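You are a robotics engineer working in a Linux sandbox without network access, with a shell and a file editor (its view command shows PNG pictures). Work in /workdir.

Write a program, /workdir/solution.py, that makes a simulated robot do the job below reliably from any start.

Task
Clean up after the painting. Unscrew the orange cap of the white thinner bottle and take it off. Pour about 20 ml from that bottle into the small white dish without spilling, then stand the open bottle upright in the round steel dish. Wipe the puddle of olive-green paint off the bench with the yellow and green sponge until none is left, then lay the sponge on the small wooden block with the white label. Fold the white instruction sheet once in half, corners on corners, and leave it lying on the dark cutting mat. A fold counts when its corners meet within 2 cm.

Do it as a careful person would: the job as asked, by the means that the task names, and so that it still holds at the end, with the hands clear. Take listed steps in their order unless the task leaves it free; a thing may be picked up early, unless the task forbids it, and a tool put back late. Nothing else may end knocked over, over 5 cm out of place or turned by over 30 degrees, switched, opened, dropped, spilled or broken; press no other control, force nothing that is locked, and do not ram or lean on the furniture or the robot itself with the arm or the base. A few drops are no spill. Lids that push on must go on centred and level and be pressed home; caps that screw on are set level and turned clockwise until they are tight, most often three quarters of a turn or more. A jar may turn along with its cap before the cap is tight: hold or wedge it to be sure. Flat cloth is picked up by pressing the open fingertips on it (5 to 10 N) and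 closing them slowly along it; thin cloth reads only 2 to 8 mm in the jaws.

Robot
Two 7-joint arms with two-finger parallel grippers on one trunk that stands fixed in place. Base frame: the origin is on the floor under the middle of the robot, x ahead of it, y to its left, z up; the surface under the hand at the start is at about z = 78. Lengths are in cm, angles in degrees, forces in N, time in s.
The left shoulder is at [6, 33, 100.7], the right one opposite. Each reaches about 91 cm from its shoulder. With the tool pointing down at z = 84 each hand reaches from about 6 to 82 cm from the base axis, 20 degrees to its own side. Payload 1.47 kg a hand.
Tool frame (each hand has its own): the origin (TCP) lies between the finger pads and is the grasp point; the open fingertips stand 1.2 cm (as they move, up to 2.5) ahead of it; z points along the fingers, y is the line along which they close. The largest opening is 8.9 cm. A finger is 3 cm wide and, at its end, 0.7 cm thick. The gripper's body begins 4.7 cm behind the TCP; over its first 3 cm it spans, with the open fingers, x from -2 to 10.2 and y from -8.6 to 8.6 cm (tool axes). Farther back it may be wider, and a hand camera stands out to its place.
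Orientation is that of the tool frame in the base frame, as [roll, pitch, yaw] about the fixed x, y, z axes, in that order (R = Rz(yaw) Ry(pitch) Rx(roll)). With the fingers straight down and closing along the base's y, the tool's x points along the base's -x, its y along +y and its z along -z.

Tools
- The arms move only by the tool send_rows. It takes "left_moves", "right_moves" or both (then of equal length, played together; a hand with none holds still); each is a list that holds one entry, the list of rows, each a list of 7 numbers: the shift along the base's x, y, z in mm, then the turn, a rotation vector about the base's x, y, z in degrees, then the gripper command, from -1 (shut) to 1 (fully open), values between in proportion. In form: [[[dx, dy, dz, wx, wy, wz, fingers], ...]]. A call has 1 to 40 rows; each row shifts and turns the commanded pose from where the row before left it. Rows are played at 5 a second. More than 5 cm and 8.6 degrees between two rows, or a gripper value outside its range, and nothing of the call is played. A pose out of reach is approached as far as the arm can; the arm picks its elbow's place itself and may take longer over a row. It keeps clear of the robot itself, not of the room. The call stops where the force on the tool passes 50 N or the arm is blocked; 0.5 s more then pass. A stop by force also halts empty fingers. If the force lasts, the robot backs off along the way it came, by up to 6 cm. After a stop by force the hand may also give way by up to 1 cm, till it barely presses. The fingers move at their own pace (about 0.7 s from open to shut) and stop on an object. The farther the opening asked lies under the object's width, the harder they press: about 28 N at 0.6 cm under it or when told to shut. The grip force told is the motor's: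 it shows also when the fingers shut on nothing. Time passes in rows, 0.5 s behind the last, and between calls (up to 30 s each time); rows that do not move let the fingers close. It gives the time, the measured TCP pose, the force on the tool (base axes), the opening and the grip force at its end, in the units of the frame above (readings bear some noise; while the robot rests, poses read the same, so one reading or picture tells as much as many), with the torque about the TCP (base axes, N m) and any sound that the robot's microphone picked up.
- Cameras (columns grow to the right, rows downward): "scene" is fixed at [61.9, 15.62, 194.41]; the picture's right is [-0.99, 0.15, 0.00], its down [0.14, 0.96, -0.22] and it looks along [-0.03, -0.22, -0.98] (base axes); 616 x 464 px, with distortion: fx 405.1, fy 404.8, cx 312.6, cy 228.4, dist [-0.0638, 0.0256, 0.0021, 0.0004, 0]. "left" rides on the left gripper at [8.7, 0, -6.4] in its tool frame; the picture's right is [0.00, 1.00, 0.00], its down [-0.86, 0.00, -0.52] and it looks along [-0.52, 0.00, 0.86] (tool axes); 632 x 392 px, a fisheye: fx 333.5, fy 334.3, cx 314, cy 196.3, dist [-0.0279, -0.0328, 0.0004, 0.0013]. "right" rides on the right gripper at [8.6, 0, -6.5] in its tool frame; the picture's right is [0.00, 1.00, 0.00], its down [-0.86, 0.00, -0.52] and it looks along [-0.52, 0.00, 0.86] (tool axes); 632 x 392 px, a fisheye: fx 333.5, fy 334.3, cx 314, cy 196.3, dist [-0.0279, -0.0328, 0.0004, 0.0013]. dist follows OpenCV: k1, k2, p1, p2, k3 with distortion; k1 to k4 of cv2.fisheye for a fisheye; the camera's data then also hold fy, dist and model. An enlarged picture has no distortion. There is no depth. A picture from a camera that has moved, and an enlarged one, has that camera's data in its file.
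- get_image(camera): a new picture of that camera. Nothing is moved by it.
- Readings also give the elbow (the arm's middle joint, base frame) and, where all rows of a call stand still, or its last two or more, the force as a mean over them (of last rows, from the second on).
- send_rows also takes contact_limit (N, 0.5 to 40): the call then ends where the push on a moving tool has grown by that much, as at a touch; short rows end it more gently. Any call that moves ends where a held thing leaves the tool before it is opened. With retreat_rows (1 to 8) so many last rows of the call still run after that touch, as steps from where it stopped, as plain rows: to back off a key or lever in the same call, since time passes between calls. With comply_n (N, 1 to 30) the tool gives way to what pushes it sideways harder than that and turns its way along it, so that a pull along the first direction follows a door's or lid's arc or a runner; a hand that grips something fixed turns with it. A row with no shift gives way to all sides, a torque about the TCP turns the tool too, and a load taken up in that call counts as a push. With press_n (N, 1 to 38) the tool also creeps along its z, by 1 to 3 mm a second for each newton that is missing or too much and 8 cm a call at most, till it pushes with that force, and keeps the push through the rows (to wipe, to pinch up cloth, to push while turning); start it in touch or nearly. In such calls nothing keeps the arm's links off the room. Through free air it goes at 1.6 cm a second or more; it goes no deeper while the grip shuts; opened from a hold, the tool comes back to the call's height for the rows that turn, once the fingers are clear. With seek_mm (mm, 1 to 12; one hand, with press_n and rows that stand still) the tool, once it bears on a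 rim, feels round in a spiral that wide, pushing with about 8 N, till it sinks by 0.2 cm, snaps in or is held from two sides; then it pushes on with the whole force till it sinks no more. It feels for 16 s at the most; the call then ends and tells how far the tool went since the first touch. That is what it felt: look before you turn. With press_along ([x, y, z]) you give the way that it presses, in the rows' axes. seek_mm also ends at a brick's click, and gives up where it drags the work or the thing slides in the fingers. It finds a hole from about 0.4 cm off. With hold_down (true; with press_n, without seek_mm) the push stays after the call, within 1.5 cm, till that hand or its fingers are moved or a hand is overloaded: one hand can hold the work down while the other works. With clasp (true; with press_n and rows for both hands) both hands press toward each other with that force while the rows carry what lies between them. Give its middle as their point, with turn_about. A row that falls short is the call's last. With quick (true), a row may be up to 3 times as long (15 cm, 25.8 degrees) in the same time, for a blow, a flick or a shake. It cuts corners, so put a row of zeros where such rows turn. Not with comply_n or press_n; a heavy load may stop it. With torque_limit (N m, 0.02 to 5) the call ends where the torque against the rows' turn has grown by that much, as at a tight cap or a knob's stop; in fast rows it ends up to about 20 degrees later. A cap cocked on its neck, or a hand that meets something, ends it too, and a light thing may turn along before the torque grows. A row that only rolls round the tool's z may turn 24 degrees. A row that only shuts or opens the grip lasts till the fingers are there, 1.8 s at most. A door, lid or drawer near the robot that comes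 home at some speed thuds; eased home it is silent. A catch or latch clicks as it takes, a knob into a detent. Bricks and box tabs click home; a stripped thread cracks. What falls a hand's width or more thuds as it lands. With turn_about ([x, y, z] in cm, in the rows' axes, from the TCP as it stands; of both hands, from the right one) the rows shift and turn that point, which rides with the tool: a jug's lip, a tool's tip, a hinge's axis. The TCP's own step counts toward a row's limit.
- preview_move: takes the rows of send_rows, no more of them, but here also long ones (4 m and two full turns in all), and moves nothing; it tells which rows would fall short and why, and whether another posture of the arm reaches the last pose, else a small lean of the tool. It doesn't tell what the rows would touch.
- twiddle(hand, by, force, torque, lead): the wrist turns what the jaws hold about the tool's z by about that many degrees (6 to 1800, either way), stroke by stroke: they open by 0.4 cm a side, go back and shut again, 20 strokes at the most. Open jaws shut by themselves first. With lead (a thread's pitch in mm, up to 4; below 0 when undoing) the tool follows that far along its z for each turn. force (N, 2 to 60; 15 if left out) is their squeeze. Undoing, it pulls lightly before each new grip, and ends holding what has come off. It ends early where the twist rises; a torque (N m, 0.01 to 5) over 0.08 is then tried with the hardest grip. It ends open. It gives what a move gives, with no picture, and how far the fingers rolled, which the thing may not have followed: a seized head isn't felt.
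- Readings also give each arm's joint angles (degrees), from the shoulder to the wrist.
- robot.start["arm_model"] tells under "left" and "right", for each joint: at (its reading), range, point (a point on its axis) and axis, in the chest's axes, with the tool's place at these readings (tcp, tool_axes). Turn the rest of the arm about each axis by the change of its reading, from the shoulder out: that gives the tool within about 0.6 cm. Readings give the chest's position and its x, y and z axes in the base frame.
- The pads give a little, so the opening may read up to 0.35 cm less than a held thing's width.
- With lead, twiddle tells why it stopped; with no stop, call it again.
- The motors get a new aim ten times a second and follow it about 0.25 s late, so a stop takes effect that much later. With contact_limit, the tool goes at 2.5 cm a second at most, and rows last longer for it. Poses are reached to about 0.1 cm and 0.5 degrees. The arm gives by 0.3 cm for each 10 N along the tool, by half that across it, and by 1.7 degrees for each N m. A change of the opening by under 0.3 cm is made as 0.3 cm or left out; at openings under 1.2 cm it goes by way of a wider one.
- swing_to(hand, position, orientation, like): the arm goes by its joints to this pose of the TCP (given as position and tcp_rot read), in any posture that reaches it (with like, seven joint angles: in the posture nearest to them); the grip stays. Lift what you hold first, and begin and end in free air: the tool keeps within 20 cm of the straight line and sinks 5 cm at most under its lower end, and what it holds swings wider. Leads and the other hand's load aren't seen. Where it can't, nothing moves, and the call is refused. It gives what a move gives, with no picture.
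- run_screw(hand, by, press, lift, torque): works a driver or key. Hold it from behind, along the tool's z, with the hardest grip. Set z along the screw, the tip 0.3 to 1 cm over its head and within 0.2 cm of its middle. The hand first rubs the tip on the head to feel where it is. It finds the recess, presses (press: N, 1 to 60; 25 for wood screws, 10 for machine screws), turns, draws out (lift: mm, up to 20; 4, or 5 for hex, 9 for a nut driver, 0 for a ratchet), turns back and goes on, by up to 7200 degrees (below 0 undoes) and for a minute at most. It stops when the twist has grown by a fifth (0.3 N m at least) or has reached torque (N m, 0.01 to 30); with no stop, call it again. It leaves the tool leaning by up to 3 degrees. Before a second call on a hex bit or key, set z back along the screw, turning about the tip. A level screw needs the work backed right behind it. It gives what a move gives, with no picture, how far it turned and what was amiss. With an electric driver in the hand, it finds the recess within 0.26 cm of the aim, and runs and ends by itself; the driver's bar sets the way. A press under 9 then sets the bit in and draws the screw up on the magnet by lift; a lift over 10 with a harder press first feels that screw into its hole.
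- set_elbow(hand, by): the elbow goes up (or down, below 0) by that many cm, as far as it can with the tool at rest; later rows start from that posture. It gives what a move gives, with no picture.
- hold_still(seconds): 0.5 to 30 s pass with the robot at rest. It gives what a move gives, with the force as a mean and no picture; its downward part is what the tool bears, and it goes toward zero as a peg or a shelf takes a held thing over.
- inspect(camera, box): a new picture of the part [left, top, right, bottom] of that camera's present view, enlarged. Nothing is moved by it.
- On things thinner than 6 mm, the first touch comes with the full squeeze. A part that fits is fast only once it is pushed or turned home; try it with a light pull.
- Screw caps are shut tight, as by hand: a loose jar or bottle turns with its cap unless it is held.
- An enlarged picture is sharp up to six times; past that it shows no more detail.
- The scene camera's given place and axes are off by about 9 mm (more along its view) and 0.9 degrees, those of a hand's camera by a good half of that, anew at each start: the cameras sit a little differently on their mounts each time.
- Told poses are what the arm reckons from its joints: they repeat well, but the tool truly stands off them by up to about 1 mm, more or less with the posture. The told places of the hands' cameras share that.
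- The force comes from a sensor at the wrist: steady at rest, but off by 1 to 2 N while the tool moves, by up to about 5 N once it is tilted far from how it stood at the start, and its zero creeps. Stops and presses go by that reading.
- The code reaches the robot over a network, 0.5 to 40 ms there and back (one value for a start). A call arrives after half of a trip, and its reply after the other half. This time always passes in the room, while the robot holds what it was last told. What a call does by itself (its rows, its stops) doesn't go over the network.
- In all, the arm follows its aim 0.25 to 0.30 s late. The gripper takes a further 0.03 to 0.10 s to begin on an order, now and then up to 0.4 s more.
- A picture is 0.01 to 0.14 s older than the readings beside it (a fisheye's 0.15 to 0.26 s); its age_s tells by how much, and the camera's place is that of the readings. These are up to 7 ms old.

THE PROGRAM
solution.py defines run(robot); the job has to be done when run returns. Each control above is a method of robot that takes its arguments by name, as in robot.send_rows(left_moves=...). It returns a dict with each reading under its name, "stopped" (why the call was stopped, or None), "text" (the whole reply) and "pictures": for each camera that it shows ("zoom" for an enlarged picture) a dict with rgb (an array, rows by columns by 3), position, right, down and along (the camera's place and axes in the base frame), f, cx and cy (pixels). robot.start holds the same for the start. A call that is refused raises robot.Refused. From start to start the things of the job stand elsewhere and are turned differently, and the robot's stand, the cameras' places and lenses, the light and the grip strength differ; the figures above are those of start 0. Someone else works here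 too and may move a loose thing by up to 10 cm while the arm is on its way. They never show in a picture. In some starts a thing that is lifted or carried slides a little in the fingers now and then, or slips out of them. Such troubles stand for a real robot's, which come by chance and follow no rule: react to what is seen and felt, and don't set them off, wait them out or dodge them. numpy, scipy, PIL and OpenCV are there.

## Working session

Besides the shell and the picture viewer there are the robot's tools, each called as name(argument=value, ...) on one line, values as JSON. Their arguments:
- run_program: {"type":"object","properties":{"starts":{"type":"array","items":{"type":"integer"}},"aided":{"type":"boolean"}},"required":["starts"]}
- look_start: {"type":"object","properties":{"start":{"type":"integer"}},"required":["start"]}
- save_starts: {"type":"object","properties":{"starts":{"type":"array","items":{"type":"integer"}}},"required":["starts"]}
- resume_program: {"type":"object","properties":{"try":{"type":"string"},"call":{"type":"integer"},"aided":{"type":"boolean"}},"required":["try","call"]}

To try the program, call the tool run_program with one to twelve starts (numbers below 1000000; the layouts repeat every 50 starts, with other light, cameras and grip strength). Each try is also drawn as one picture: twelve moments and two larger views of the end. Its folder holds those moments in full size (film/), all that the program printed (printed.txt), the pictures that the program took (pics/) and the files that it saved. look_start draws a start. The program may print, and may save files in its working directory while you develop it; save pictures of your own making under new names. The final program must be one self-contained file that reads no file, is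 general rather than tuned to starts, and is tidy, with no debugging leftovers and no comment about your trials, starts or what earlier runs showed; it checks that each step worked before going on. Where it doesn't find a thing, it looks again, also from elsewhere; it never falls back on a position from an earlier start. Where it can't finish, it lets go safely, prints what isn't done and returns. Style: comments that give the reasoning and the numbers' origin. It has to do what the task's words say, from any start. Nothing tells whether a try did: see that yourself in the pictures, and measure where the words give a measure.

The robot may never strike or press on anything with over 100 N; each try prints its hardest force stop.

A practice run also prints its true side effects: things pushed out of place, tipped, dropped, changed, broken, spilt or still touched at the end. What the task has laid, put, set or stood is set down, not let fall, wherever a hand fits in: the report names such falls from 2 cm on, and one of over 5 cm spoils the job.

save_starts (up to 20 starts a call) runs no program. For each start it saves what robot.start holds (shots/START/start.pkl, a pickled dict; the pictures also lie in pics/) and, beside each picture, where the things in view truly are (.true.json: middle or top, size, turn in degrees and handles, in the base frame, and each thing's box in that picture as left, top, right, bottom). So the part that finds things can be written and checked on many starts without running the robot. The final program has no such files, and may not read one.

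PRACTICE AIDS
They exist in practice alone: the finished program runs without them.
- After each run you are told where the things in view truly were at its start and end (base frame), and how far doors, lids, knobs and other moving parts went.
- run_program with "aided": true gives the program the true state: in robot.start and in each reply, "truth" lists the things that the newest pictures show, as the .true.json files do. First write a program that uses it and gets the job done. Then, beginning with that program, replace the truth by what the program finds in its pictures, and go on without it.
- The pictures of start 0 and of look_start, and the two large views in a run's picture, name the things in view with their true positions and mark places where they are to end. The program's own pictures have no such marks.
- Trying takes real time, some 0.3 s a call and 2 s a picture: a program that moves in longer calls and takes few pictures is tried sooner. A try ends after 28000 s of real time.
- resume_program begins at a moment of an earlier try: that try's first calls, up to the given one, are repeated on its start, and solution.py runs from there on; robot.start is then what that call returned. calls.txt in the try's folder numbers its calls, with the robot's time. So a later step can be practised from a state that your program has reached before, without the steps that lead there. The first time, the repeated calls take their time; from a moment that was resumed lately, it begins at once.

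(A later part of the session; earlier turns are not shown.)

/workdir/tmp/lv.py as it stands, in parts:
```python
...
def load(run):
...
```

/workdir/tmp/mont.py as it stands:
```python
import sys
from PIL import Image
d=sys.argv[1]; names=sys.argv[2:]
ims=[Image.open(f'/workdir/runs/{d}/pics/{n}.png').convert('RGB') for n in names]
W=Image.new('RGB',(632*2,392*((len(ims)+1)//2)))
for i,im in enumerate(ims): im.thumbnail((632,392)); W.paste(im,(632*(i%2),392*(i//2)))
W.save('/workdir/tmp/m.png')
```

```bash
cd /workdir && cat inject.py | head -60; for s in 12023 12037; do echo == $s; grep -v -E "^  (tilt|mouth|dab|block end|end |printed|swing)" runs/056_start$s/log.txt | head -40; done; echo == 12039; grep -v -E "^  (tilt|mouth|dab|STOP .*as much as|block end|end |printed|swing)" runs/056_start12039/log.txt
```

```text
"""Development only: stages troubles, chosen by the thousands of the start number."""
import sys,os,re
from dev import *
from i_fold import *
def stack(): 
    f=sys._getframe(); out=[]
    while f: out.append(f.f_code.co_name); f=f.f_back
    return out
def install(start):
    Fold.note=lambda *a: None
    kind=start//1000; rng=np.random.default_rng(start); done={}
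    def once(key,n=1):
        done[key]=done.get(key,0)+1; return done[key]==n
    def falsify(job,shape,lo=6,hi=10,turn=30):
        if shape in job.room.poses and once(shape.name):
            job.room.poses[shape]=job.room.poses[shape]+at(heading(rng.uniform(0,360))*rng.uniform(lo,hi),rng.uniform(-turn,turn)*bool(shape.period))
            print('  INJECT moved',shape.name,job.room.poses[shape])
    def before(cls,name,fn):
        old=getattr(cls,name)
        def new(self,*a,**k): fn(self,*a); return old(self,*a,**k)
        new.__name__=name; setattr(cls,name,new)
    if kind==2:
        before(Job,'take',lambda j,hand,shape,*a: falsify(j,shape))
        before(Job,'pour',lambda j: falsify(j,DISH))
        before(Job,'stand_bottle',lambda j: falsify(j,STEEL))
        before(Job,'lay_sponge',lambda j: falsify(j,BLOCK))
        before(Fold,'find',lambda f: falsify(f.job,SHEET,4,8,10))
    drops={3:[('left',['travel','lift_standing'],1,0.15)],
           4:[('right',['travel','bring_bottle'],1,0.5),('left',['travel','free_left_hand'],1,0.8),('right',['travel','wipe'],4,0.5),('right',['travel','lay_sponge'],1,0.7)],
           5:[('left',['travel','take_sponge'],1,0.5),('right',['move','lay_sponge'],2,0.9),('left',['shift','lift_cap'],1,[0.3,0.9][start%2])]}.get(kind,[])
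    if drops:
        old=Hand.send
        def send(self,rows,**options):
            for i,(side,names,n,part) in enumerate(drops):
                st=stack()
                if self.side==side and (self.carrying and not options or names[-1]=='lift_cap') and all(x in st for x in names) and once(i,n):
                    k=max(int(len(rows)*part),1); keep=self.opening
                    m=self.moves(rows[:k])[f'{side}_moves'][0][:30]
                    self.opening=OPEN if self.width>3.5 else 4.5; tail=(list(rows[k:k+2])+[np.zeros(6)]*3)[:3]
                    m+=self.moves(tail)[f'{side}_moves'][0]; self.opening=keep
                    self.state.update(self.robot.send_rows(**{f'{side}_moves':[m]}))
                    print('  INJECT drop',side,names,self.pos)
                    return old(self,[np.zeros(6)]) or ('left' if names[-1]=='lift_cap' else None)
            return old(self,rows,**options)
        Hand.send=send
    if kind==6:  # as after sliding by some mm
        old_take=Job.take
        def take(self,hand,shape,z,*a): return old_take(self,hand,shape,z+0.7,*a)
        Job.take=take
    if kind==7:
        def stuck(self): raise Trouble('injected: the cap is stuck')
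        Job.lift_cap=stuck
== 12023
  calib 1253 986 0.092 [-0.1   0.09 -0.48  0.59 -0.53  0.21  0.42  0.15 -0.93 -0.02 -0.34  0.13]
  found cap [ 47.18 -38.79   0.  ] [0.73]
  found white dish [42.04 -4.21  0.  ] [0.54, 0.27, 0.21]
  found steel dish [48.02 21.85  0.  ] [0.32]
  found sponge [27.41 35.94 60.18] [0.66]
  found block [ 29.1  -30.89  99.39] [0.66]
  found sheet [65.73  2.49  4.04] [0.6, 0.26, 0.2]
DONE the whole job 25.1
  found cap [ 46.93 -38.75   0.  ] [0.92]
  hold right 4.36 27.8
  STOP right 2 (right hand): the force on the tool changed by as much as was asked; the commanded pose now l
  set down True 2.549999999999997
  STOP right 5 (right hand): the force on the tool changed by as much as was asked; the commanded pose now l
  set down True 2.549999999999997
  STOP right 5 (right hand): the force on the tool changed by as much as was asked; the commanded pose now l
  set down True 2.530000000000001
FAIL opening the bottle, pouring and standing it in the steel dish Trouble("the cap can't be set down") "/workdir/src/h_job.py", line 253, in bring_bottle     self.put_on_bench(right, CAP, grip, 7.5, 5, ANY_SIDE, self.between_hands(CAP))     ~~~~~~~~~~~~ 
  STOP right 6 (right hand): the force on the tool changed by as much as was asked; the commanded pose now l
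DONE clearing the hands 87.8
  found white dish [42.02 -4.13  0.  ] [0.53]
  found sponge [27.45 35.98 60.21] [0.65]
  found block [ 29.09 -30.93  99.16] [0.6]
  found sponge [27.4  36.04 59.88] [0.93]
  hold left 4.64 7.8
  STOP left 9 (left hand): the force on the tool changed by as much as was asked; the commanded pose now li
  set down True 0.18000000000000682
  found sponge [ 32.03  22.05 149.79] [0.94]
  hold right 4.64 8.2
  paint 0 73.137 160.5
  plan 30 [array([37.55,  6.96]), array([38.8 ,  2.96]), array([37.3 , 10.71]), array([31.05,  3.71])]
  STOP right 4 (right hand): the force on the tool changed by as much as was asked; the commanded pose now l
  STOP right 4 (right hand): the force on the tool changed by as much as was asked; the commanded pose now l
  STOP right 5 (right hand): the force on the tool changed by as much as was asked; the commanded pose now l
  STOP right 4 (right hand): the force on the tool changed by as much as was asked; the commanded pose now l
  paint 1 0.148 232.6
  plan 90 [array([39.8 ,  4.46])]
  STOP right 4 (right hand): the force on the tool changed by as much as was asked; the commanded pose now l
  paint 2 0.0 258.5
DONE wiping up the paint 258.5
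  found block [ 29.05 -30.9   99.12] [0.83]
== 12037
  calib 1251 913 0.109 [-0.43 -0.17 -0.47  0.2   0.2   0.1  -0.21  0.02 -0.01  0.16  0.25 -0.3 ]
  found cap [ 47.98 -27.9    0.  ] [0.79]
  found white dish [28.99 -4.23  0.  ] [0.62, 0.26, 0.2]
  found steel dish [28.14 36.57  0.  ] [0.6]
  found sponge [47.78 36.53 38.91] [0.64]
  found block [ 34.6  -28.07 -63.15] [0.67]
  found sheet [65.76  2.56  4.16] [0.56, 0.26, 0.26]
DONE the whole job 24.9
  found cap [ 47.79 -27.95   0.  ] [0.93]
  hold right 4.29 28.0
  STOP right 2 (right hand): the force on the tool changed by as much as was asked; the commanded pose now l
  set down True 2.559999999999988
  STOP right 5 (right hand): the force on the tool changed by as much as was asked; the commanded pose now l
  set down True 2.569999999999993
  STOP right 5 (right hand): the force on the tool changed by as much as was asked; the commanded pose now l
  set down True 2.530000000000001
FAIL opening the bottle, pouring and standing it in the steel dish Trouble("the cap can't be set down") "/workdir/src/h_job.py", line 253, in bring_bottle     self.put_on_bench(right, CAP, grip, 7.5, 5, ANY_SIDE, self.between_hands(CAP))     ~~~~~~~~~~~~ 
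  STOP right 7 (right hand): the force on the tool changed by as much as was asked; the commanded pose now l
DONE clearing the hands 88.5
  found white dish [29.08 -4.22  0.  ] [0.58]
  found sponge [47.79 36.63 39.17] [0.67]
  found block [ 34.62 -28.05 -62.97] [0.61]
  found sponge [47.84 36.62 39.22] [0.91]
  hold left 4.67 8.3
  STOP left 9 (left hand): the force on the tool changed by as much as was asked; the commanded pose now li
  set down True -0.06999999999999318
  found sponge [ 37.19  19.58 150.23] [0.9]
  hold right 4.64 7.6
  paint 0 72.465 161.9
  plan 0 [array([37.59,  6.49]), array([38.84,  1.99]), array([37.59, 10.24])]
  STOP right 5 (right hand): the force on the tool changed by as much as was asked; the commanded pose now l
  STOP right 5 (right hand): the force on the tool changed by as much as was asked; the commanded pose now l
  STOP right 4 (right hand): the force on the tool changed by as much as was asked; the commanded pose now l
  paint 1 0.32 219.2
  plan 30 [array([41.34,  2.99])]
  STOP right 4 (right hand): the force on the tool changed by as much as was asked; the commanded pose now l
  paint 2 0.0 244.1
DONE wiping up the paint 244.1
  found block [ 34.53 -28.02 -62.84] [0.82]
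  STOP right 12 (right hand): the force on the tool changed by as much as was asked; the commanded pose now 
== 12039
  calib 1040 801 0.093 [ 0.29  0.54 -0.46 -0.2  -0.19 -0.08 -0.15  0.22  0.62 -0.05 -0.24 -0.3 ]
  found cap [ 42.71 -30.75   0.  ] [0.81]
  found white dish [30.7  -7.92  0.  ] [0.54, 0.28]
  found steel dish [43.09 39.83  0.  ] [0.48]
  found sponge [28.76 27.62 74.91] [0.75]
  found block [ 27.3  -37.06  11.63] [0.58]
  found sheet [60.7   2.63  4.07] [0.52, 0.28]
DONE the whole job 23.9
  found cap [ 42.6  -30.74   0.  ] [0.95]
  hold right 4.35 28.1
  set down True -0.04000000000000625
  found cap [ 36.85 -19.6    0.  ] [0.93]
  hold left 2.61 28.0
  hold right 4.29 27.8
  twiddle  3.83 [-0.3  0.  -0.6] [ 0.8 -0.2  2.3]
  twiddle it has come off its thread and is still held 2.55 [-0.1  0.2 -0.6] [ 0.8 -0.8  2.8]
  hold left 2.55 27.6
DONE opening the bottle, pouring and standing it in the steel dish 129.0
  set down True 0.04999999999999716
DONE laying the cap aside 145.0
  found white dish [30.74 -7.95  0.  ] [0.53]
  settled 18.088639818594128
DONE pouring 20 ml into the white dish 199.0
  hold left 2.03 28.1
  found steel dish [43.13 39.69  0.  ] [0.86]
  set down True 0.04000000000000625
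DONE standing the bottle in the steel dish 233.8
DONE clearing the hands 238.3
  found white dish [31.09 -7.74  0.  ] [0.51]
  found sponge [28.8  27.65 74.96] [0.68]
  found block [ 27.31 -36.97  12.1 ] [0.52]
  found sponge [28.85 27.64 74.91] [0.94]
  hold left 4.61 8.6
  set down True -0.060000000000002274
  found sponge [ 32.04  21.96 150.2 ] [0.96]
  hold right 4.64 7.4
  paint 0 67.141 311.4
  plan 0 [array([32.5 ,  6.55]), array([33.75,  2.3 ]), array([32.75, 10.3 ])]
  paint 1 0.195 370.9
  plan 120 [array([34.25,  7.3 ])]
  paint 2 0.0 398.7
DONE wiping up the paint 398.7
  found block [ 27.17 -37.09  12.4 ] [0.83]
  set down True 0.04999999999998295
  lying [(array([ 27.36, -37.15,  10.  ]), 0.0)] [ 27.17 -37.09  12.4 ]
FAIL laying the sponge on the block Trouble("the sponge doesn't lie on the block") "/workdir/src/h_job.py", line 203, in despite_slips     return step()    
DONE clearing the hands 420.1
  found sheet [60.79  2.53  4.27] [0.62, 0.33, 0.3, 0.29]
  plan -1 2.5 0 46
  sides 0.39 10.15 -10.7
  press [-0.2 -0.2  4.7] [ 31.31  36.51 115.99]
  covered 0.34739408
  sides 0.38 10.45 -10.35
  press [-0.7  0.1  4. ] [ 29.3   29.49 118.89]
  mismatch 6.322720125240266e-14
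DONE folding the sheet 591.0
DONE clearing the hands 592.9
Not done: laying the sponge on the block (the sponge doesn't lie on the block)
```

```bash
cd /workdir && cat src/f_room.py && cat src/e_find.py
```

```text
from e_find import *
from c_hand import *


# ---------------------------------------------------------- what stands where

ALL_BENCH = (48, 0), (28, 56)  # the middle and the half sides of what the hands reach

# What each thing takes up: half length, half width, corner radius and top.
BOTTLE, LOAD = "the open bottle", "what a hand had to put down"
ROOM_TAKEN = {BOTTLE: (0, 0, 2.2, 91.0), LOAD: (0, 0, 5, 90.0), CAP: (0, 0, 2.2, 89.9), LOOSE_CAP: (0, 0, 1.3, 79.5),
              FALLEN: (6, 2.2, 0, 82.4), DISH: (0, 0, 3.4, 80.3), STEEL: (0, 0, 5.5, 82.2),
              SPONGE: (4.2, 2.7, 0.5, 81.2), BLOCK: (7, 5, 0, 79.8), SHEET: (14.85, 10.5, 0, 78.4)}


def hand_points(pos, rot, width):
    """Points on the gripper's outside, after its given sizes: fingers, knuckles, body and camera."""
    side, tip = width / 2, tip_ahead(width)
    finger = (side, tip), (side + 0.8, tip), (side + 1.5, -2.0), (3.9 + 0.38 * width, -3.5), (6.3 + 0.26 * width, -5.0)
    half = [(x, y, z) for x in (-1.5, 1.5) for y, z in finger]
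    half += [(x, y, -7.0) for x in (-3.8, 0, 3.8) for y in (0, 3.0, 6.0)]
    half += [(x, 2.0, z) for x in (7.0, 10.2) for z in (-4.7, -8.0)]
    return pos + np.vstack([half, np.multiply(half, [1, -1, 1])]) @ rot.T


def arm_points(shoulder, pos, rot):
    """Points along the wrist and the lower forearm, which reach about 7 cm round them. The wrist
    is 24.7 cm behind the TCP, and the forearm joins it 7.6 cm off the tool's axis."""
    wrist = pos - 24.7 * rot[:, 2]
    elbow = (shoulder + wrist) / 2 + 15 * Z
    side = np.cross(rot[:, 2], np.cross(elbow - wrist, rot[:, 2]))
    joint = wrist + 7.6 * side / np.linalg.norm(side)
    return np.array([wrist + 9 * rot[:, 2], wrist, joint, joint + 0.2 * (elbow - joint), joint + 0.4 * (elbow - joint)])


class Room:
    """Where the things are, as last seen, and where the bench is bare."""

    def __init__(self):
        self.poses, self.lookalikes, self.taken = {}, {}, dict(ROOM_TAKEN)
        self.bench = self.bare = self.puddle = None

    def map_bench(self, views):
        """The bench is bare where most of the views show wood."""
        plans = [Plan(view, (48, 0), (32, 62), BENCH, 0.5) for view in views]
        votes = sum(plan.seen * plan.draw(wood(*view.tints)) for plan, view in zip(plans, views))
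        self.bench = plans[0].points
        bare = votes > 0.5 * sum(plan.seen for plan in plans) + 0.01
        self.bare = ndimage.binary_closing(bare, np.ones((3, 3)))  # closes the joints between planks

    def find_puddle(self, views):
        """The puddle is the largest patch that most of the views show as olive."""
        plans = [Plan(view, (48, 0), (32, 62), BENCH, 0.5) for view in views]
        paint = sum(plan.seen * plan.draw(olive(*view.tints)) for plan, view in zip(plans, views))
        paint = ndimage.binary_opening(paint > 0.5 * sum(plan.seen for plan in plans) + 0.01, np.ones((3, 3)))
        labels, count = ndimage.label(paint)
        self.puddle = self.bench[labels == 1 + np.argmax(np.bincount(labels[paint] - 1))] if count else None

    def level(self, pose):
        """The height of what a thing at that place lies on."""
        return BLOCK.top if BLOCK in self.poses and self.gaps(BLOCK, at(pose, 0)) < 0 else BENCH

    def matches(self, shape, views, area):
        """As Shape.matches, but what gets carried about is also looked for on the block."""
        if shape not in (CAP, LOOSE_CAP, FALLEN, SPONGE):
            return shape.matches(views, *area)
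        found = [(pose, score) for level in (BENCH, BLOCK.top)
                 for pose, score in shape.raised(level - BENCH).matches(views, *area) if self.level(pose) == level]
        return sorted(found, key=lambda match: -match[1])

    def block_at(self, label, views):
        """The block's pose and contrast. The label lies across one end of it, 5 cm from its middle.
        The block's tan tells which end; where little of it shows, the way it lay before does."""
        images, ends = BLOCK.images(views), []
        for side in -90, 90:
            pose = at(label + 5 * heading(label[2] + side), label[2] + side)
            contrasts, shares = np.transpose([BLOCK.contrast(pose, *pair) for pair in zip(views, images)])
            contrast = contrasts @ shares / (shares.sum() + 1e-6)
            as_before = np.cos(np.radians(pose[2] - self.poses[BLOCK][2])) if BLOCK in self.poses else 0
            print('  block end', round(pose[2]), round(contrast, 2), round(as_before, 1))  #DEV
            ends.append((contrast + 0.1 * as_before, pose, contrast))
        return max(ends, key=lambda end: end[0])[1:]

    def learn(self, shape, views, area=ALL_BENCH):
        """Searches the views for a thing; true if it is there."""
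        sought = LABEL if shape is BLOCK else shape
        matches = [(pose, score) for pose, score in self.matches(sought, views, area)
                   if pose[0] > 17  # nearer in, it is a part of the robot
                   and all(apart(pose, other) > 4 for other in self.lookalikes.get(shape, []))
                   and (shape is not BLOCK or self.block_at(pose, views)[1] > BLOCK.least)]
        if not matches or matches[0][1] < sought.least:
            print('  NOT found', shape.name, matches[:1], area)  #DEV
            return False
        pose = matches[0][0]
        # Whatever else resembles it at the first sight of it is not to be taken for it later on.
        self.lookalikes.setdefault(shape, [other for other, score in matches
                                           if score > 0.75 * sought.least and apart(other, pose) > 7])
        self.poses[shape] = self.block_at(pose, views)[0] if shape is BLOCK else pose
        print('  found', shape.name, self.poses[shape], [round(float(s), 2) for _, s in matches if s > 0.2])  #DEV
        return True

    def refind(self, shape, views):
        """Looks for a thing where it was, then as far round as someone may have moved it (10 cm and a
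        margin). The block's label is 5 cm further out."""
        if shape not in self.poses:
            return self.learn(shape, views)
        return any(self.learn(shape, views, (self.poses[shape], half)) for half in
                   ((7, 17) if shape is BLOCK else (1.5, 12)))

    def gaps(self, shape, points):
        """The level distance of points from a thing's outline; below 0 over it."""
        *half, radius, _ = self.taken[shape]
        pose = self.poses[shape]
        out = np.abs((points - at(pose, 0)) @ matrix(Z * pose[2]))[..., :2] - half
        return np.linalg.norm(np.maximum(out, 0), axis=-1) + np.minimum(out.max(-1), 0) - radius

    def clearance(self, points, without=()):
        """How near a set of points, or each of an array of sets, comes to any thing but those named."""
        nearest = np.inf
        for shape in self.poses:
            if shape not in without:
                gaps, over = self.gaps(shape, points), points[..., 2] - self.taken[shape][3]
                nearest = np.minimum(nearest, np.where(over > 0, np.hypot(np.maximum(gaps, 0), over), gaps).min(-1))
        return nearest

    def highest(self, points, margin, without=()):
        """The highest top within `margin` of the points, seen from above."""
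        return max([BENCH] + [self.taken[shape][3] for shape in self.poses
                              if shape not in without and self.gaps(shape, points).min() < margin])

    def free_spot(self, radius, cost, without=()):
        """The cheapest spot with that much bare bench round it, or else nearly that much."""
        free = self.bare.copy()
        for shape in self.poses.keys() & without:
            free |= self.gaps(shape, self.bench) < 1.5
        for shape in self.poses.keys() - without:
            free &= self.gaps(shape, self.bench) > 0
        # The floor looks like the bench, so keep behind the line that the things stand on.
        free &= self.bench[..., 0] > min(pose[0] for pose in self.poses.values()) - 2
        room = ndimage.distance_transform_edt(free) * 0.5
        costs = cost(self.bench) + 10 * np.maximum(radius - room, 0) + np.where(room > radius - 1.5, 0, np.inf)
        if not np.isfinite(costs.min()):
            raise Trouble("there is no free place on the bench")
        return self.bench[np.unravel_index(np.argmin(costs), costs.shape)]
from d_calib import *


# -------------------------------------------------------------- finding things

# Each test gives 0 to 1 for every pixel. Redness reads about 0.3 on the cap, 0.11 on the bench,
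# 0.05 on the block, 0 on white and steel, -0.25 on paint and -0.65 on the sponge's green side;
# warmth about 0.73 on wood, 0.2 on steel and 0.1 on white; light 0 on wood and 0.85 on paper.

def orange(redness, warmth, light):
    return ramp(redness, 0.14, 0.25)


def grey(redness, warmth, light):
    return ramp(warmth, 0.58, 0.32) * ramp(redness, -0.2, -0.1)


def white(redness, warmth, light):
    return grey(redness, warmth, light) * ramp(light, -0.6, -0.15)


def cream_or_orange(redness, warmth, light):
    """The capped bottle; its white is warmer than the paper's by about 0.12."""
    cream = white(redness, warmth, light) * ramp(warmth, -0.08, 0.12)
    return np.maximum(cream, orange(redness, warmth, light))


def paper(redness, warmth, light):
    return ramp(warmth, 0.45, 0.2) * ramp(light, 0.2, 0.65)


def green(redness, warmth, light):
    return ramp(redness, -0.28, -0.48)


def olive(redness, warmth, light):
    return ramp(redness, 0.0, -0.16) * ramp(warmth, 0.15, 0.35)


def tan(redness, warmth, light):
    return ramp(redness, 0.12, 0.04) * ramp(redness, -0.15, -0.05) * ramp(warmth, 0.3, 0.45)


def wood(redness, warmth, light):
    return ramp(np.abs(redness - 0.1), 0.12, 0.08) * ramp(warmth, 0.25, 0.4) * ramp(light, -1.2, -0.9)


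def circle(radius, z):
    return np.array([at(radius * heading(angle), z) for angle in range(0, 360, 10)])


def oblong(length, width, z, corner=0.01):
    """A rectangle with rounded corners, its length along x."""
    ring = circle(corner, z)
    return ring + np.sign(circle(1, 0) + [1e-6, 1e-6, 0]) * [length / 2 - corner, width / 2 - corner, 0]


class Shape:
    """A convex thing as its level outlines, the top one first, and the test for its colour.
    A pose is (x, y, turn); `period` is the turn that leaves it the same, 0 if it is round.
    `least` is the outline contrast from which a match counts as the thing."""

    def __init__(self, name, colour, least, outlines, period=0):
        self.name, self.colour, self.least, self.outlines, self.period = name, colour, least, outlines, period
        self.top = outlines[0][0, 2]
        self.radius = np.hypot(*outlines[0][:, :2].T).max()

    def raised(self, by):
        outlines = [outline + by * Z for outline in self.outlines]
        return type(self)(self.name, self.colour, self.least, outlines, self.period)

    def placed(self, pose, points=None):
        points = np.concatenate(self.outlines) if points is None else points
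        return points @ matrix(Z * pose[2]).T + at(pose, 0)

    def silhouette(self, pose, view, count=64):
        """Points along its outline as the camera sees it, on the level of its top, and their normals."""
        rays = self.placed(pose) - view.position
        flat = view.position + rays * ((self.top - view.position[2]) / rays[:, 2])[:, None]
        hull = flat[cv2.convexHull(flat[:, :2].astype(np.float32), returnPoints=False)[:, 0]]
        hull = np.roll(hull, -np.argmax(hull @ heading(pose[2] + 33)), 0)
        hull = np.vstack([hull, hull[:1]])
        run = np.r_[0, np.cumsum(np.linalg.norm(np.diff(hull, axis=0), axis=1))]
        ring = np.stack([np.interp(np.linspace(0, run[-1], count + 1), run, column) for column in hull.T], -1)
        normals = np.cross(np.diff(ring, axis=0), Z)
        return (ring[1:] + ring[:-1]) / 2, normals / np.linalg.norm(normals, axis=1)[:, None]

    def contrast(self, pose, view, image):
        """How much more it has its colour just inside the outline than just outside, and the
        share of the outline that is in sight."""
        edge, normals = self.silhouette(pose, view)
        gaps = np.array([0.06, 0.15, 0.3, 0.5])[:, None, None]
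        inside, outside = (view.sample(image, edge + side * gaps * normals) for side in (-1, 1))
        seen = inside[..., 1] * outside[..., 1]
        return (seen * (inside[..., 0] - outside[..., 0])).sum() / (seen.sum() + 1), seen.mean()

    def images(self, views):
        return [np.dstack([self.colour(*view.tints), view.usable]).astype(np.float32) for view in views]

    def guesses(self, views, images, middle, half, count):
        """The best matches of its top face on the map that the views make together."""
        cell = 0.25
        rows, columns = np.mgrid[:int(2 * half[0] / cell), :int(2 * half[1] / cell)]
        points = np.dstack([middle[0] - half[0] + rows * cell, middle[1] - half[1] + columns * cell,
                            np.full(rows.shape, self.top)])
        total = np.zeros(rows.shape + (2,), np.float32)
        for view, image in zip(views, images):
            weight = (30 / np.linalg.norm(points - view.position, axis=-1)) ** 2
            total += view.sample(image * image[..., 1:], points) * weight[..., None]
        level = np.where(total[..., 1] > 0.05, total[..., 0] / (total[..., 1] + 1e-6), 0.3).astype(np.float32)
        size = int((self.radius + 1.5) / cell)
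        turns = np.arange(0, max(self.period, 1), 10 if self.radius < 10 else 3)
        scores = []
        for turn in turns:
            face = np.zeros((2 * size + 1,) * 2, np.uint8)
            corners = self.placed((0, 0, turn), self.outlines[0])[:, 1::-1] / cell + size
            cv2.fillPoly(face, [np.round(corners * 16).astype(np.int32)], 1, shift=4)
            border = cv2.dilate(face, cv2.getStructuringElement(cv2.MORPH_ELLIPSE, (9, 9))) - face
            scores.append(cv2.filter2D(level, -1, face / face.sum() - border / border.sum()))
        best, turn = np.max(scores, 0), turns[np.argmax(scores, 0)]
        peaks = np.argwhere((best == ndimage.maximum_filter(best, 13)) & (best > max(0.15, 0.5 * best.max())))
        peaks = sorted(map(tuple, peaks), key=lambda index: -best[index])[:count]
        return [np.r_[points[index][:2], turn[index]] for index in peaks]

    def fit(self, views, images, pose):
        """The pose near a guess that fits the views best, and its contrast. Near views count more."""
        weights = [self.contrast(pose, view, image)[1] for view, image in zip(views, images)]
        used = [(view, image, weight / np.sum((at(pose, self.top) - view.position) ** 2))
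                for view, image, weight in zip(views, images, weights) if weight > 0.55]
        used = sorted(used, key=lambda entry: -entry[2])[:5]
        if not used:
            return pose, 0.0
        steps = np.diag([0.3, 0.3, 20 / self.radius])[:3 if self.period else 2]

        def cost(change):
            return -np.average([self.contrast(pose + change @ steps, view, image)[0] for view, image, _ in used],
                               weights=[weight for *_, weight in used])

        result = minimize(cost, np.zeros(len(steps)), method="Nelder-Mead", options={
            "initial_simplex": np.vstack([np.zeros(len(steps)), np.eye(len(steps))]), "xatol": 0.04, "fatol": 1})
        return pose + result.x @ steps, -result.fun

    def matches(self, views, middle, half, count=4):
        """Its likely poses within `half` of a middle, with their contrasts, the best first."""
        images = self.images(views)
        half = np.broadcast_to(half, 2) + self.radius
        found = [self.fit(views, images, pose) for pose in self.guesses(views, images, middle, half, count)]
        return sorted(found, key=lambda match: -match[1])


class Lying(Shape):
    """The bottle on its side. It may lie on the white sheet, so the search starts from the orange
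    of its cap, 5.7 cm from its middle, and tries all turns about that."""

    def guesses(self, views, images, middle, half, count):
        def contrast(pose):
            return sum(np.prod(self.contrast(pose, view, image)) for view, image in zip(views, images))

        cap = LOOSE_CAP.raised(self.top - LOOSE_CAP.top)
        caps = [pose for pose, score in cap.matches(views, middle, half, count) if score > 0.25]
        return [max((at(pose - 5.7 * heading(turn), turn) for turn in range(0, 360, 6)), key=contrast) for pose in caps]


# Sizes and heights are in cm, as measured on the things. The least contrasts are about two thirds
# of what the thing gives from 40 cm away; bright steel gives little, as it mirrors the bench.
CAP = Shape("cap", orange, 0.45, [circle(1.27, 89.9), circle(1.3, 88.5)])
LOOSE_CAP = Shape("loose cap", orange, 0.35, [circle(1.27, 79.45), circle(1.3, BENCH)])
PROFILE = np.array([[-5.5, 2.2, 0], [2.9, 2.2, 0], [6.4, 1.3, 0], [6.4, -1.3, 0], [2.9, -2.2, 0], [-5.5, -2.2, 0]])
FALLEN = Lying("fallen bottle", cream_or_orange, 0.22,
               [PROFILE @ matrix(X * roll) + 80.2 * Z for roll in range(0, 180, 30)], 360)
DISH = Shape("white dish", white, 0.33, [circle(3.38, 80.25), circle(2.4, BENCH)])
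STEEL = Shape("steel dish", grey, 0.2, [circle(5.45, 82.15)])
SPONGE = Shape("sponge", green, 0.33, [oblong(9.3, 6.3, 81.2, 0.8), oblong(9.3, 6.3, 80.6, 0.8)], 180)
LABEL = Shape("block's label", white, 0.35, [oblong(7.0, 2.8, 79.75)], 180)
BLOCK = Shape("block", tan, 0.08, [oblong(14.0, 10.0, 79.75)], 180)  # faint on the bench, so found by its label
SHEET = Shape("sheet", paper, 0.33, [oblong(29.7, 21.0, 78.2)], 180)


def tone_of(views):
    """How a camera shows the bench: the median of its wood-coloured pixels."""
    logs = np.concatenate([view.logs[view.usable > 0][::7] for view in views])
    return np.median(logs[(logs[:, 0] > 0.15) & (logs[:, 1] < -0.2)], axis=0)
```

```bash
cd /workdir && cat tmp/trace.py; python - <<'EOF'
import pickle,numpy as np
np.set_printoptions(precision=2,suppress=True,linewidth=200)
for s in (12023,12037,12039):
    tr=pickle.load(open(f'runs/056_start{s}/trace.pkl','rb'))
    print('==',s)
    for i,t in enumerate(tr):
        if 25<t[2]<(90 if s!=12039 else 55) and t[1]=='right':
            print(i,t[0],t[2],t[3],np.round(t[7],2),t[8],t[10],(t[9] or '')[:60])
EOF
```

```text
import sys,pickle,numpy as np
np.set_printoptions(precision=0,suppress=True,linewidth=200)
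T=pickle.load(open(f'/workdir/runs/{sys.argv[1]}/trace.pkl','rb')); a,b=float(sys.argv[3]),float(sys.argv[4])
for i,(name,side,t,pos,rot,q,el,w,F,stop,fn) in enumerate(T):
    if side[0]==sys.argv[2] and a<=t<=b and name not in('inspect','get_image'): print(i+1,name[:6],t,pos,'q',q,'el',el)
== 12023
14 swing_to 25.1 [ 34.03 -49.97 108.01] [8.89 0.  ] [ 0.1  0.3 -0.1] park 
16 send_rows 40.1 [ 47.21 -38.81  98.04] [7.48 0.  ] [0.1 0.7 0.1] send 
17 send_rows 40.9 [ 47.14 -38.77  96.31] [7.48 0.1 ] [ 0.2  0.2 -0.1] send 
18 get_image 40.9 [ 47.14 -38.77  96.31] [7.48 0.1 ] [ 0.2  0.2 -0.1] picture 
19 send_rows 42.2 [ 46.87 -38.83  94.42] [7.48 0.  ] [-0.1  0.1  0.2] send 
20 send_rows 46.3 [ 46.85 -38.82  85.95] [7.48 0.  ] [ 0.   0.4 -0.1] send 
21 send_rows 48.0 [ 46.89 -38.84  85.96] [ 4.36 27.8 ] [-0.3  0.3 -0.1] send 
22 send_rows 49.6 [ 46.88 -38.82  88.46] [ 4.29 27.8 ] [ 0.   0.3 -0.2] send 
23 send_rows 52.0 [ 36.95 -19.41  88.44] [ 4.29 27.9 ] [ 0.3  0.2 -0.8] send 
24 send_rows 52.8 [ 37.07 -19.52  88.45] [ 4.29 27.2 ] [ 0.   0.4 -0.2] send 
25 send_rows 53.7 [ 37.06 -19.53  88.45] [ 4.29 27.5 ] [0.4 0.4 0. ] send stopped in row 2 (right hand): the force on the tool changed
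26 send_rows 54.9 [ 36.95 -19.55  93.42] [ 4.29 27.6 ] [ 0.3  0.5 -1. ] send 
27 send_rows 56.5 [ 45.1  -13.5   93.41] [ 4.29 27.9 ] [ 0.2  0.2 -1.1] send 
28 send_rows 57.4 [ 45.03 -13.49  89.7 ] [ 4.29 27.8 ] [ 0.2 -0.2 -0.6] send 
29 send_rows 59.0 [ 45.03 -13.5   88.45] [ 4.29 27.6 ] [0.  0.1 0. ] send stopped in row 5 (right hand): the force on the tool changed
30 send_rows 60.1 [ 44.97 -13.47  93.48] [ 4.29 28.  ] [ 0.2  0.1 -1.1] send 
31 send_rows 61.9 [ 34.57 -10.    93.49] [ 4.29 27.7 ] [-0.2 -0.1 -0.7] send 
32 send_rows 62.8 [ 34.48 -10.01  89.58] [ 4.29 27.5 ] [-0.1  0.3 -0.7] send 
33 send_rows 64.3 [ 34.51 -10.03  88.43] [ 4.29 27.9 ] [-0.1  0.   0.3] send stopped in row 5 (right hand): the force on the tool changed
34 send_rows 65.5 [ 34.46 -10.02  93.45] [ 4.29 27.4 ] [-0.1  0.2 -1. ] send 
36 send_rows 67.7 [ 34.46 -10.07 106.  ] [ 4.29 27.4 ] [ 0.2  0.4 -1.1] send 
37 send_rows 72.0 [ 47.59 -53.56 106.09] [ 4.29 27.5 ] [ 0.2  0.1 -0.8] send 
38 send_rows 80.6 [ 47.57 -53.58  90.07] [ 4.29 26.8 ] [ 0.2  0.2 -1. ] send 
39 send_rows 82.3 [ 47.59 -53.56  88.44] [ 4.29 27.1 ] [ 0.3  0.1 -0.1] send stopped in row 6 (right hand): the force on the tool changed
40 send_rows 83.9 [ 47.58 -53.55  88.42] [8.89 0.  ] [ 0.3  0.2 -0.1] send 
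41 send_rows 85.0 [ 47.52 -53.57  93.45] [8.89 0.1 ] [ 0.   0.  -0.2] send 
42 send_rows 86.0 [ 47.54 -53.52  97.96] [8.89 0.1 ] [ 0.4  0.  -0.4] send 
43 send_rows 87.8 [ 34.02 -50.03 108.01] [8.89 0.1 ] [ 0.2  0.2 -0.4] send 
== 12037
17 send_rows 41.7 [ 47.93 -28.03  98.  ] [7.48 0.  ] [ 0.4 -0.1  0.1] send 
18 send_rows 43.2 [ 48.07 -27.81  96.34] [7.48 0.1 ] [ 0.1 -0.1  0.2] send 
19 get_image 43.2 [ 48.07 -27.81  96.34] [7.48 0.1 ] [ 0.1 -0.1  0.2] picture 
20 send_rows 44.5 [ 47.76 -27.95  94.43] [7.48 0.  ] [0.5 0.  0. ] send 
21 send_rows 48.7 [ 47.72 -27.94  85.95] [7.48 0.1 ] [0.4 0.  0.1] send 
22 send_rows 50.3 [ 47.73 -27.94  85.95] [ 4.29 28.  ] [0.4 0.1 0.3] send 
23 send_rows 51.3 [ 47.73 -27.93  88.38] [ 4.29 28.2 ] [ 0.3  0.  -0.9] send 
24 send_rows 53.1 [ 41.01 -17.02  88.47] [ 4.29 28.  ] [ 0.7 -0.5  1.8] send 
25 send_rows 53.8 [ 41.02 -17.02  88.46] [ 4.29 27.6 ] [ 0.5 -0.6  2.7] send 
26 send_rows 54.8 [ 41.   -17.01  88.46] [ 4.29 27.6 ] [ 0.2 -0.2  1. ] send stopped in row 2 (right hand): the force on the tool changed
27 send_rows 55.9 [ 41.02 -17.01  93.53] [ 4.29 28.2 ] [ 0.  -0.2 -0.6] send 
28 send_rows 57.5 [47.02 -8.98 93.43] [ 4.29 27.5 ] [ 0.2 -0.2 -1. ] send 
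29 send_rows 58.5 [47.02 -9.01 89.65] [ 4.29 27.9 ] [ 0.3 -0.1 -0.5] send 
30 send_rows 60.0 [47.02 -9.05 88.47] [ 4.29 28.1 ] [0.5 0.2 0.1] send stopped in row 5 (right hand): the force on the tool changed
31 send_rows 61.2 [46.98 -9.07 93.47] [ 4.29 27.9 ] [ 0.2 -0.1 -0.8] send 
32 send_rows 63.4 [ 30.94 -16.56  93.38] [ 4.29 27.9 ] [ 0.3 -0.2 -0.8] send 
33 send_rows 64.3 [ 31.09 -16.47  89.65] [ 4.29 27.8 ] [ 0.3  0.  -0.6] send 
34 send_rows 66.0 [ 31.08 -16.39  88.43] [ 4.29 27.8 ] [-0.1 -0.1  0.7] send stopped in row 5 (right hand): the force on the tool changed
35 send_rows 67.1 [ 31.   -16.46  93.45] [ 4.29 28.2 ] [ 0.6 -0.2 -0.9] send 
37 send_rows 69.3 [ 31.01 -16.49 105.94] [ 4.29 28.  ] [ 0.3 -0.2 -0.8] send 
38 send_rows 73.0 [ 47.57 -51.51 106.03] [ 4.29 27.4 ] [ 0.1  0.2 -0.3] send 
39 send_rows 81.6 [ 47.51 -51.48  90.36] [ 4.29 28.3 ] [ 0.2  0.2 -0.5] send 
40 send_rows 83.5 [ 47.51 -51.49  88.45] [ 4.29 27.9 ] [ 0.1 -0.1  0.5] send stopped in row 7 (right hand): the force on the tool changed
41 send_rows 84.7 [ 47.51 -51.48  88.44] [8.84 0.1 ] [0.4 0.1 0.2] send 
42 send_rows 85.9 [ 47.54 -51.44  93.45] [8.84 0.1 ] [ 0.2 -0.1 -0.1] send 
43 send_rows 86.8 [ 47.5  -51.47  97.95] [8.84 0.1 ] [ 0.3 -0.1 -0.2] send 
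44 send_rows 88.5 [ 33.99 -50.04 108.1 ] [8.84 0.  ] [ 0.  -0.1  0.2] send 
== 12039
16 send_rows 39.2 [ 42.73 -30.77  97.95] [7.48 0.  ] [-0.2 -0.6  0.2] send 
17 send_rows 39.9 [ 42.79 -30.77  96.47] [7.48 0.  ] [-0.2  0.6  0. ] send 
18 get_image 39.9 [ 42.79 -30.77  96.47] [7.48 0.  ] [-0.2  0.6  0. ] picture 
19 send_rows 41.2 [ 42.51 -30.76  94.33] [7.48 0.  ] [0.2 0.1 0.2] send 
20 send_rows 45.1 [ 42.71 -30.76  85.84] [7.48 0.1 ] [0.2 0.2 0.2] send 
21 send_rows 46.8 [ 42.7  -30.76  85.84] [ 4.35 28.1 ] [0.2 0.2 0. ] send 
22 send_rows 47.8 [ 42.66 -30.8   88.44] [ 4.35 27.9 ] [ 0.   0.  -0.5] send 
23 send_rows 49.6 [ 37.07 -19.49  88.35] [ 4.35 28.2 ] [ 0.  -0.3 -0.9] send 
24 send_rows 50.3 [ 37.08 -19.5   88.45] [ 4.35 27.5 ] [ 0.2  0.  -0.7] send 
25 send_rows 52.7 [ 36.94 -19.53  85.86] [ 4.35 27.7 ] [-0.2  0.3  0.4] send stopped in row 9 (right hand): the force on the tool changed
26 send_rows 54.2 [ 37.04 -19.56  85.84] [7.48 0.1 ] [-0.2  0.   0.4] send 
```

View /workdir/runs/056_start12023/film.png

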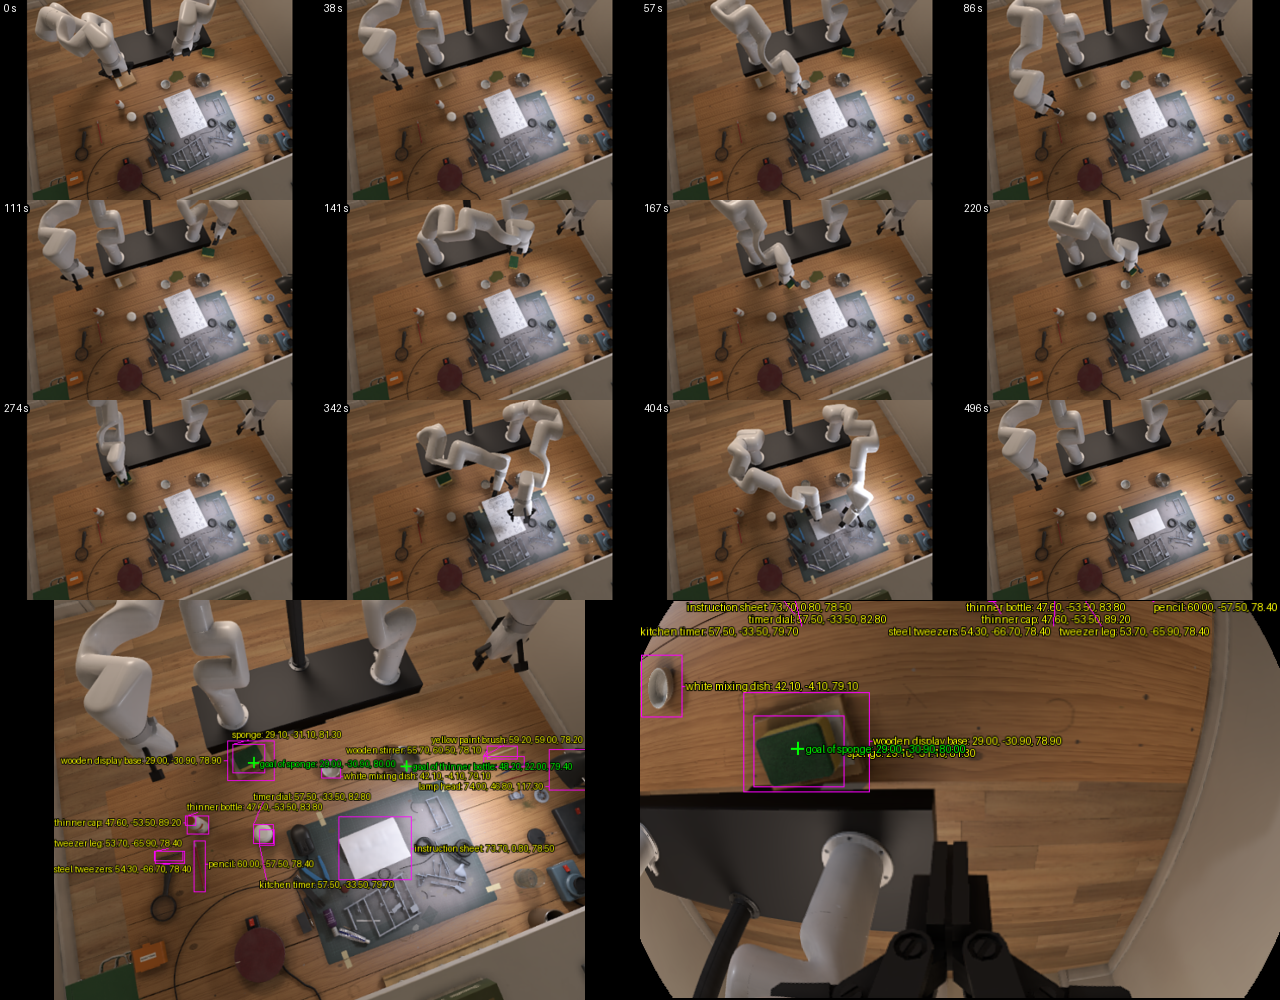

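```bash
cd /workdir && for f in runs/*/log.txt; do s=$(echo $f | sed -E 's/.*start([0-9]+).*/\1/'); k=$((s/1000)); if [ $k -lt 2 -o $k -ge 8 ]; then grep -H -E "SLIP|DIP|set down (False|True ([1-9]|0\.[4-9]|-0\.[5-9]|-[1-9]))" $f | cut -c1-190; fi; done; echo; ls runs | wc -l; grep -l "DONE clearing" runs/*/log.txt | wc -l; grep -h "lying" runs/*/log.txt | sed -E 's/.*\]\), ([^)]*)\).*/\1/' | sed -E 's/np.float64\(//' | cut -c1-4 | sort | uniq -c
```

```text
runs/034_start12/log.txt:  set down True 0.7199999999999989
runs/035_start154/log.txt:  set down True 0.45000000000000284
runs/043_start35/log.txt:  set down True 0.4300000000000068
runs/056_start12023/log.txt:  set down True 2.549999999999997
runs/056_start12023/log.txt:  set down True 2.549999999999997
runs/056_start12023/log.txt:  set down True 2.530000000000001
runs/056_start12037/log.txt:  set down True 2.559999999999988
runs/056_start12037/log.txt:  set down True 2.569999999999993
runs/056_start12037/log.txt:  set down True 2.530000000000001

196
88
      1 0.0
      1 0.73
      1 0.75
      1 0.77
      2 0.80
      2 0.81
      3 0.82
      4 0.83
      4 0.84
      8 0.85
      3 0.86
      6 0.87
      6 0.88
      7 0.89
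      4 0.90
      2 0.91
      7 0.92
      7 0.93
      5 0.94
      5 0.95
      2 0.96
```

```bash
cd /workdir && cat src/b_view.py; grep -n "get_image" runs/056_start12039/calls.txt | sed -n 20,40p; ls runs/056_start12039/pics | grep png | tr '\n' ' '
```

```text
from a_geom import *


# ------------------------------------------------------------------- cameras

# The bench's wood as log(red/green), log(blue/green) and log(green), for a camera with no cast.
WOOD = np.array([0.33, -0.41, 4.5])


class View:
    """A picture with its camera. `mount` corrects the camera's told place: a shift (cm) and a
    turn (degrees), both in the camera's own axes. `tone` is how that camera shows the bench."""

    def __init__(self, picture, mount=np.zeros(6), tone=WOOD):
        self.picture, self.tone = picture, tone
        self.rgb = np.ascontiguousarray(picture["rgb"], np.uint8)
        told = np.array([picture["right"], picture["down"], picture["along"]], float).T
        self.position = np.array(picture["position"], float) + told @ mount[:3]
        self.axes = told @ matrix(mount[3:])
        self.f = picture["f"]
        self.scale = np.array([picture["f"], picture.get("fy", picture["f"])])
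        self.middle = np.array([picture["cx"], picture["cy"]])
        self.fisheye = picture["dist"] if picture.get("model") == "fisheye" else None

    def bend(self, angle):
        k = self.fisheye
        return angle * (1 + k[0] * angle ** 2 + k[1] * angle ** 4 + k[2] * angle ** 6 + k[3] * angle ** 8)

    def project(self, points):
        """Pixels of base-frame points; far outside the picture where the lens doesn't see them."""
        local = (np.asarray(points, float) - self.position) @ self.axes
        off = np.hypot(local[..., 0], local[..., 1]) + 1e-9
        angle = np.arctan2(off, local[..., 2])
        seen = angle < 1.1
        angle = np.minimum(angle, 1.1)
        radius = np.where(seen, np.tan(angle) if self.fisheye is None else self.bend(angle), 9.0)
        return local[..., :2] * (radius / off)[..., None] * self.scale + self.middle

    def rays(self, pixels):
        flat = (np.asarray(pixels, float) - self.middle) / self.scale
        radius = np.hypot(flat[..., 0], flat[..., 1]) + 1e-9
        if self.fisheye is None:
            angle = np.arctan(radius)
        else:
            table = np.linspace(0, 1.25, 500)
            angle = np.interp(radius, self.bend(table), table)
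        local = np.concatenate([flat * (np.sin(angle) / radius)[..., None], np.cos(angle)[..., None]], -1)
        return local @ self.axes.T

    def on_level(self, pixels, z):
        """Where the pixels' rays meet the level z."""
        rays = self.rays(pixels)
        return self.position + rays * ((z - self.position[2]) / rays[..., 2])[..., None]

    def sample(self, image, points):
        """The image's values at a two-dimensional array of base-frame points."""
        pixels = self.project(points).astype(np.float32)
        return cv2.remap(image, pixels[..., 0], pixels[..., 1], cv2.INTER_LINEAR)

    def colours(self, points):  #DEV
        return self.sample(self.rgb, points)  #DEV

    @cached_property
    def usable(self):
        """1 where the picture shows the room, 0 in the lens's black corners and on the fingers."""
        dark = (cv2.blur(self.rgb, (5, 5)).max(-1) < 45).astype(np.uint8)
        if self.fisheye is None:
            return np.ones(dark.shape, np.float32)
        _, labels = cv2.connectedComponents(cv2.morphologyEx(dark, cv2.MORPH_OPEN, np.ones((7, 7))))
        rim = np.unique(np.r_[labels[-1], labels[:, 0], labels[:, -1]])
        return 1 - cv2.dilate(np.isin(labels, rim[rim > 0]).astype(np.float32), np.ones((7, 7)))

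    @cached_property
    def logs(self):
        red, green, blue = np.moveaxis(np.log(cv2.GaussianBlur(self.rgb.astype(np.float32), (0, 0), 0.8) + 4), -1, 0)
        return np.dstack([red - green, blue - green, green])

    @cached_property
    def tints(self):
        """Redness, warmth and light, free of the camera's cast and gain. Shade and glare move a
        colour along the line from wood to grey; redness is measured across that line."""
        red, blue, light = np.moveaxis((self.logs - self.tone + WOOD).astype(np.float32), -1, 0)
        return red + 0.55 * blue, red - blue, light - WOOD[2].astype(np.float32)
207:207 414.7 s get_image
215:215 425.6 s get_image
223:223 442.4 s get_image
228:228 449.6 s get_image
236:236 464.2 s get_image
242:242 473.2 s get_image
245:245 478.0 s get_image
247:247 479.6 s get_image
249:249 481.3 s get_image
251:251 483.0 s get_image
253:253 484.6 s get_image
296:296 552.8 s get_image
314:314 587.0 s get_image
000_left.png 000_right.png 000_scene.png 002_left.png 004_right.png 007_left.png 009_left.png 013_right.png 016_right.png 023_right.png 041_left.png 072_zoom.png 076_right.png 080_zoom.png 082_zoom.png 084_zoom.png 086_zoom.png 088_zoom.png 091_zoom.png 093_zoom.png 095_zoom.png 097_zoom.png 099_zoom.png 101_zoom.png 104_zoom.png 106_zoom.png 108_zoom.png 110_zoom.png 112_zoom.png 114_zoom.png 117_zoom.png 119_zoom.png 121_zoom.png 123_zoom.png 128_zoom.png 139_left.png 146_zoom.png 152_left.png 154_left.png 156_left.png 160_right.png 162_right.png 164_right.png 170_left.png 187_right.png 196_zoom.png 218_zoom.png 229_zoom.png 233_right.png 241_right.png 249_left.png 258_right.png 263_left.png 272_right.png 278_left.png 281_right.png 283_right.png 286_right.png 288_right.png 290_right.png 335_left.png 354_left.png 
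```

```bash
cd /workdir && python tmp/mont.py 056_start12039 233_right 241_right
```

```text
(no output)
```

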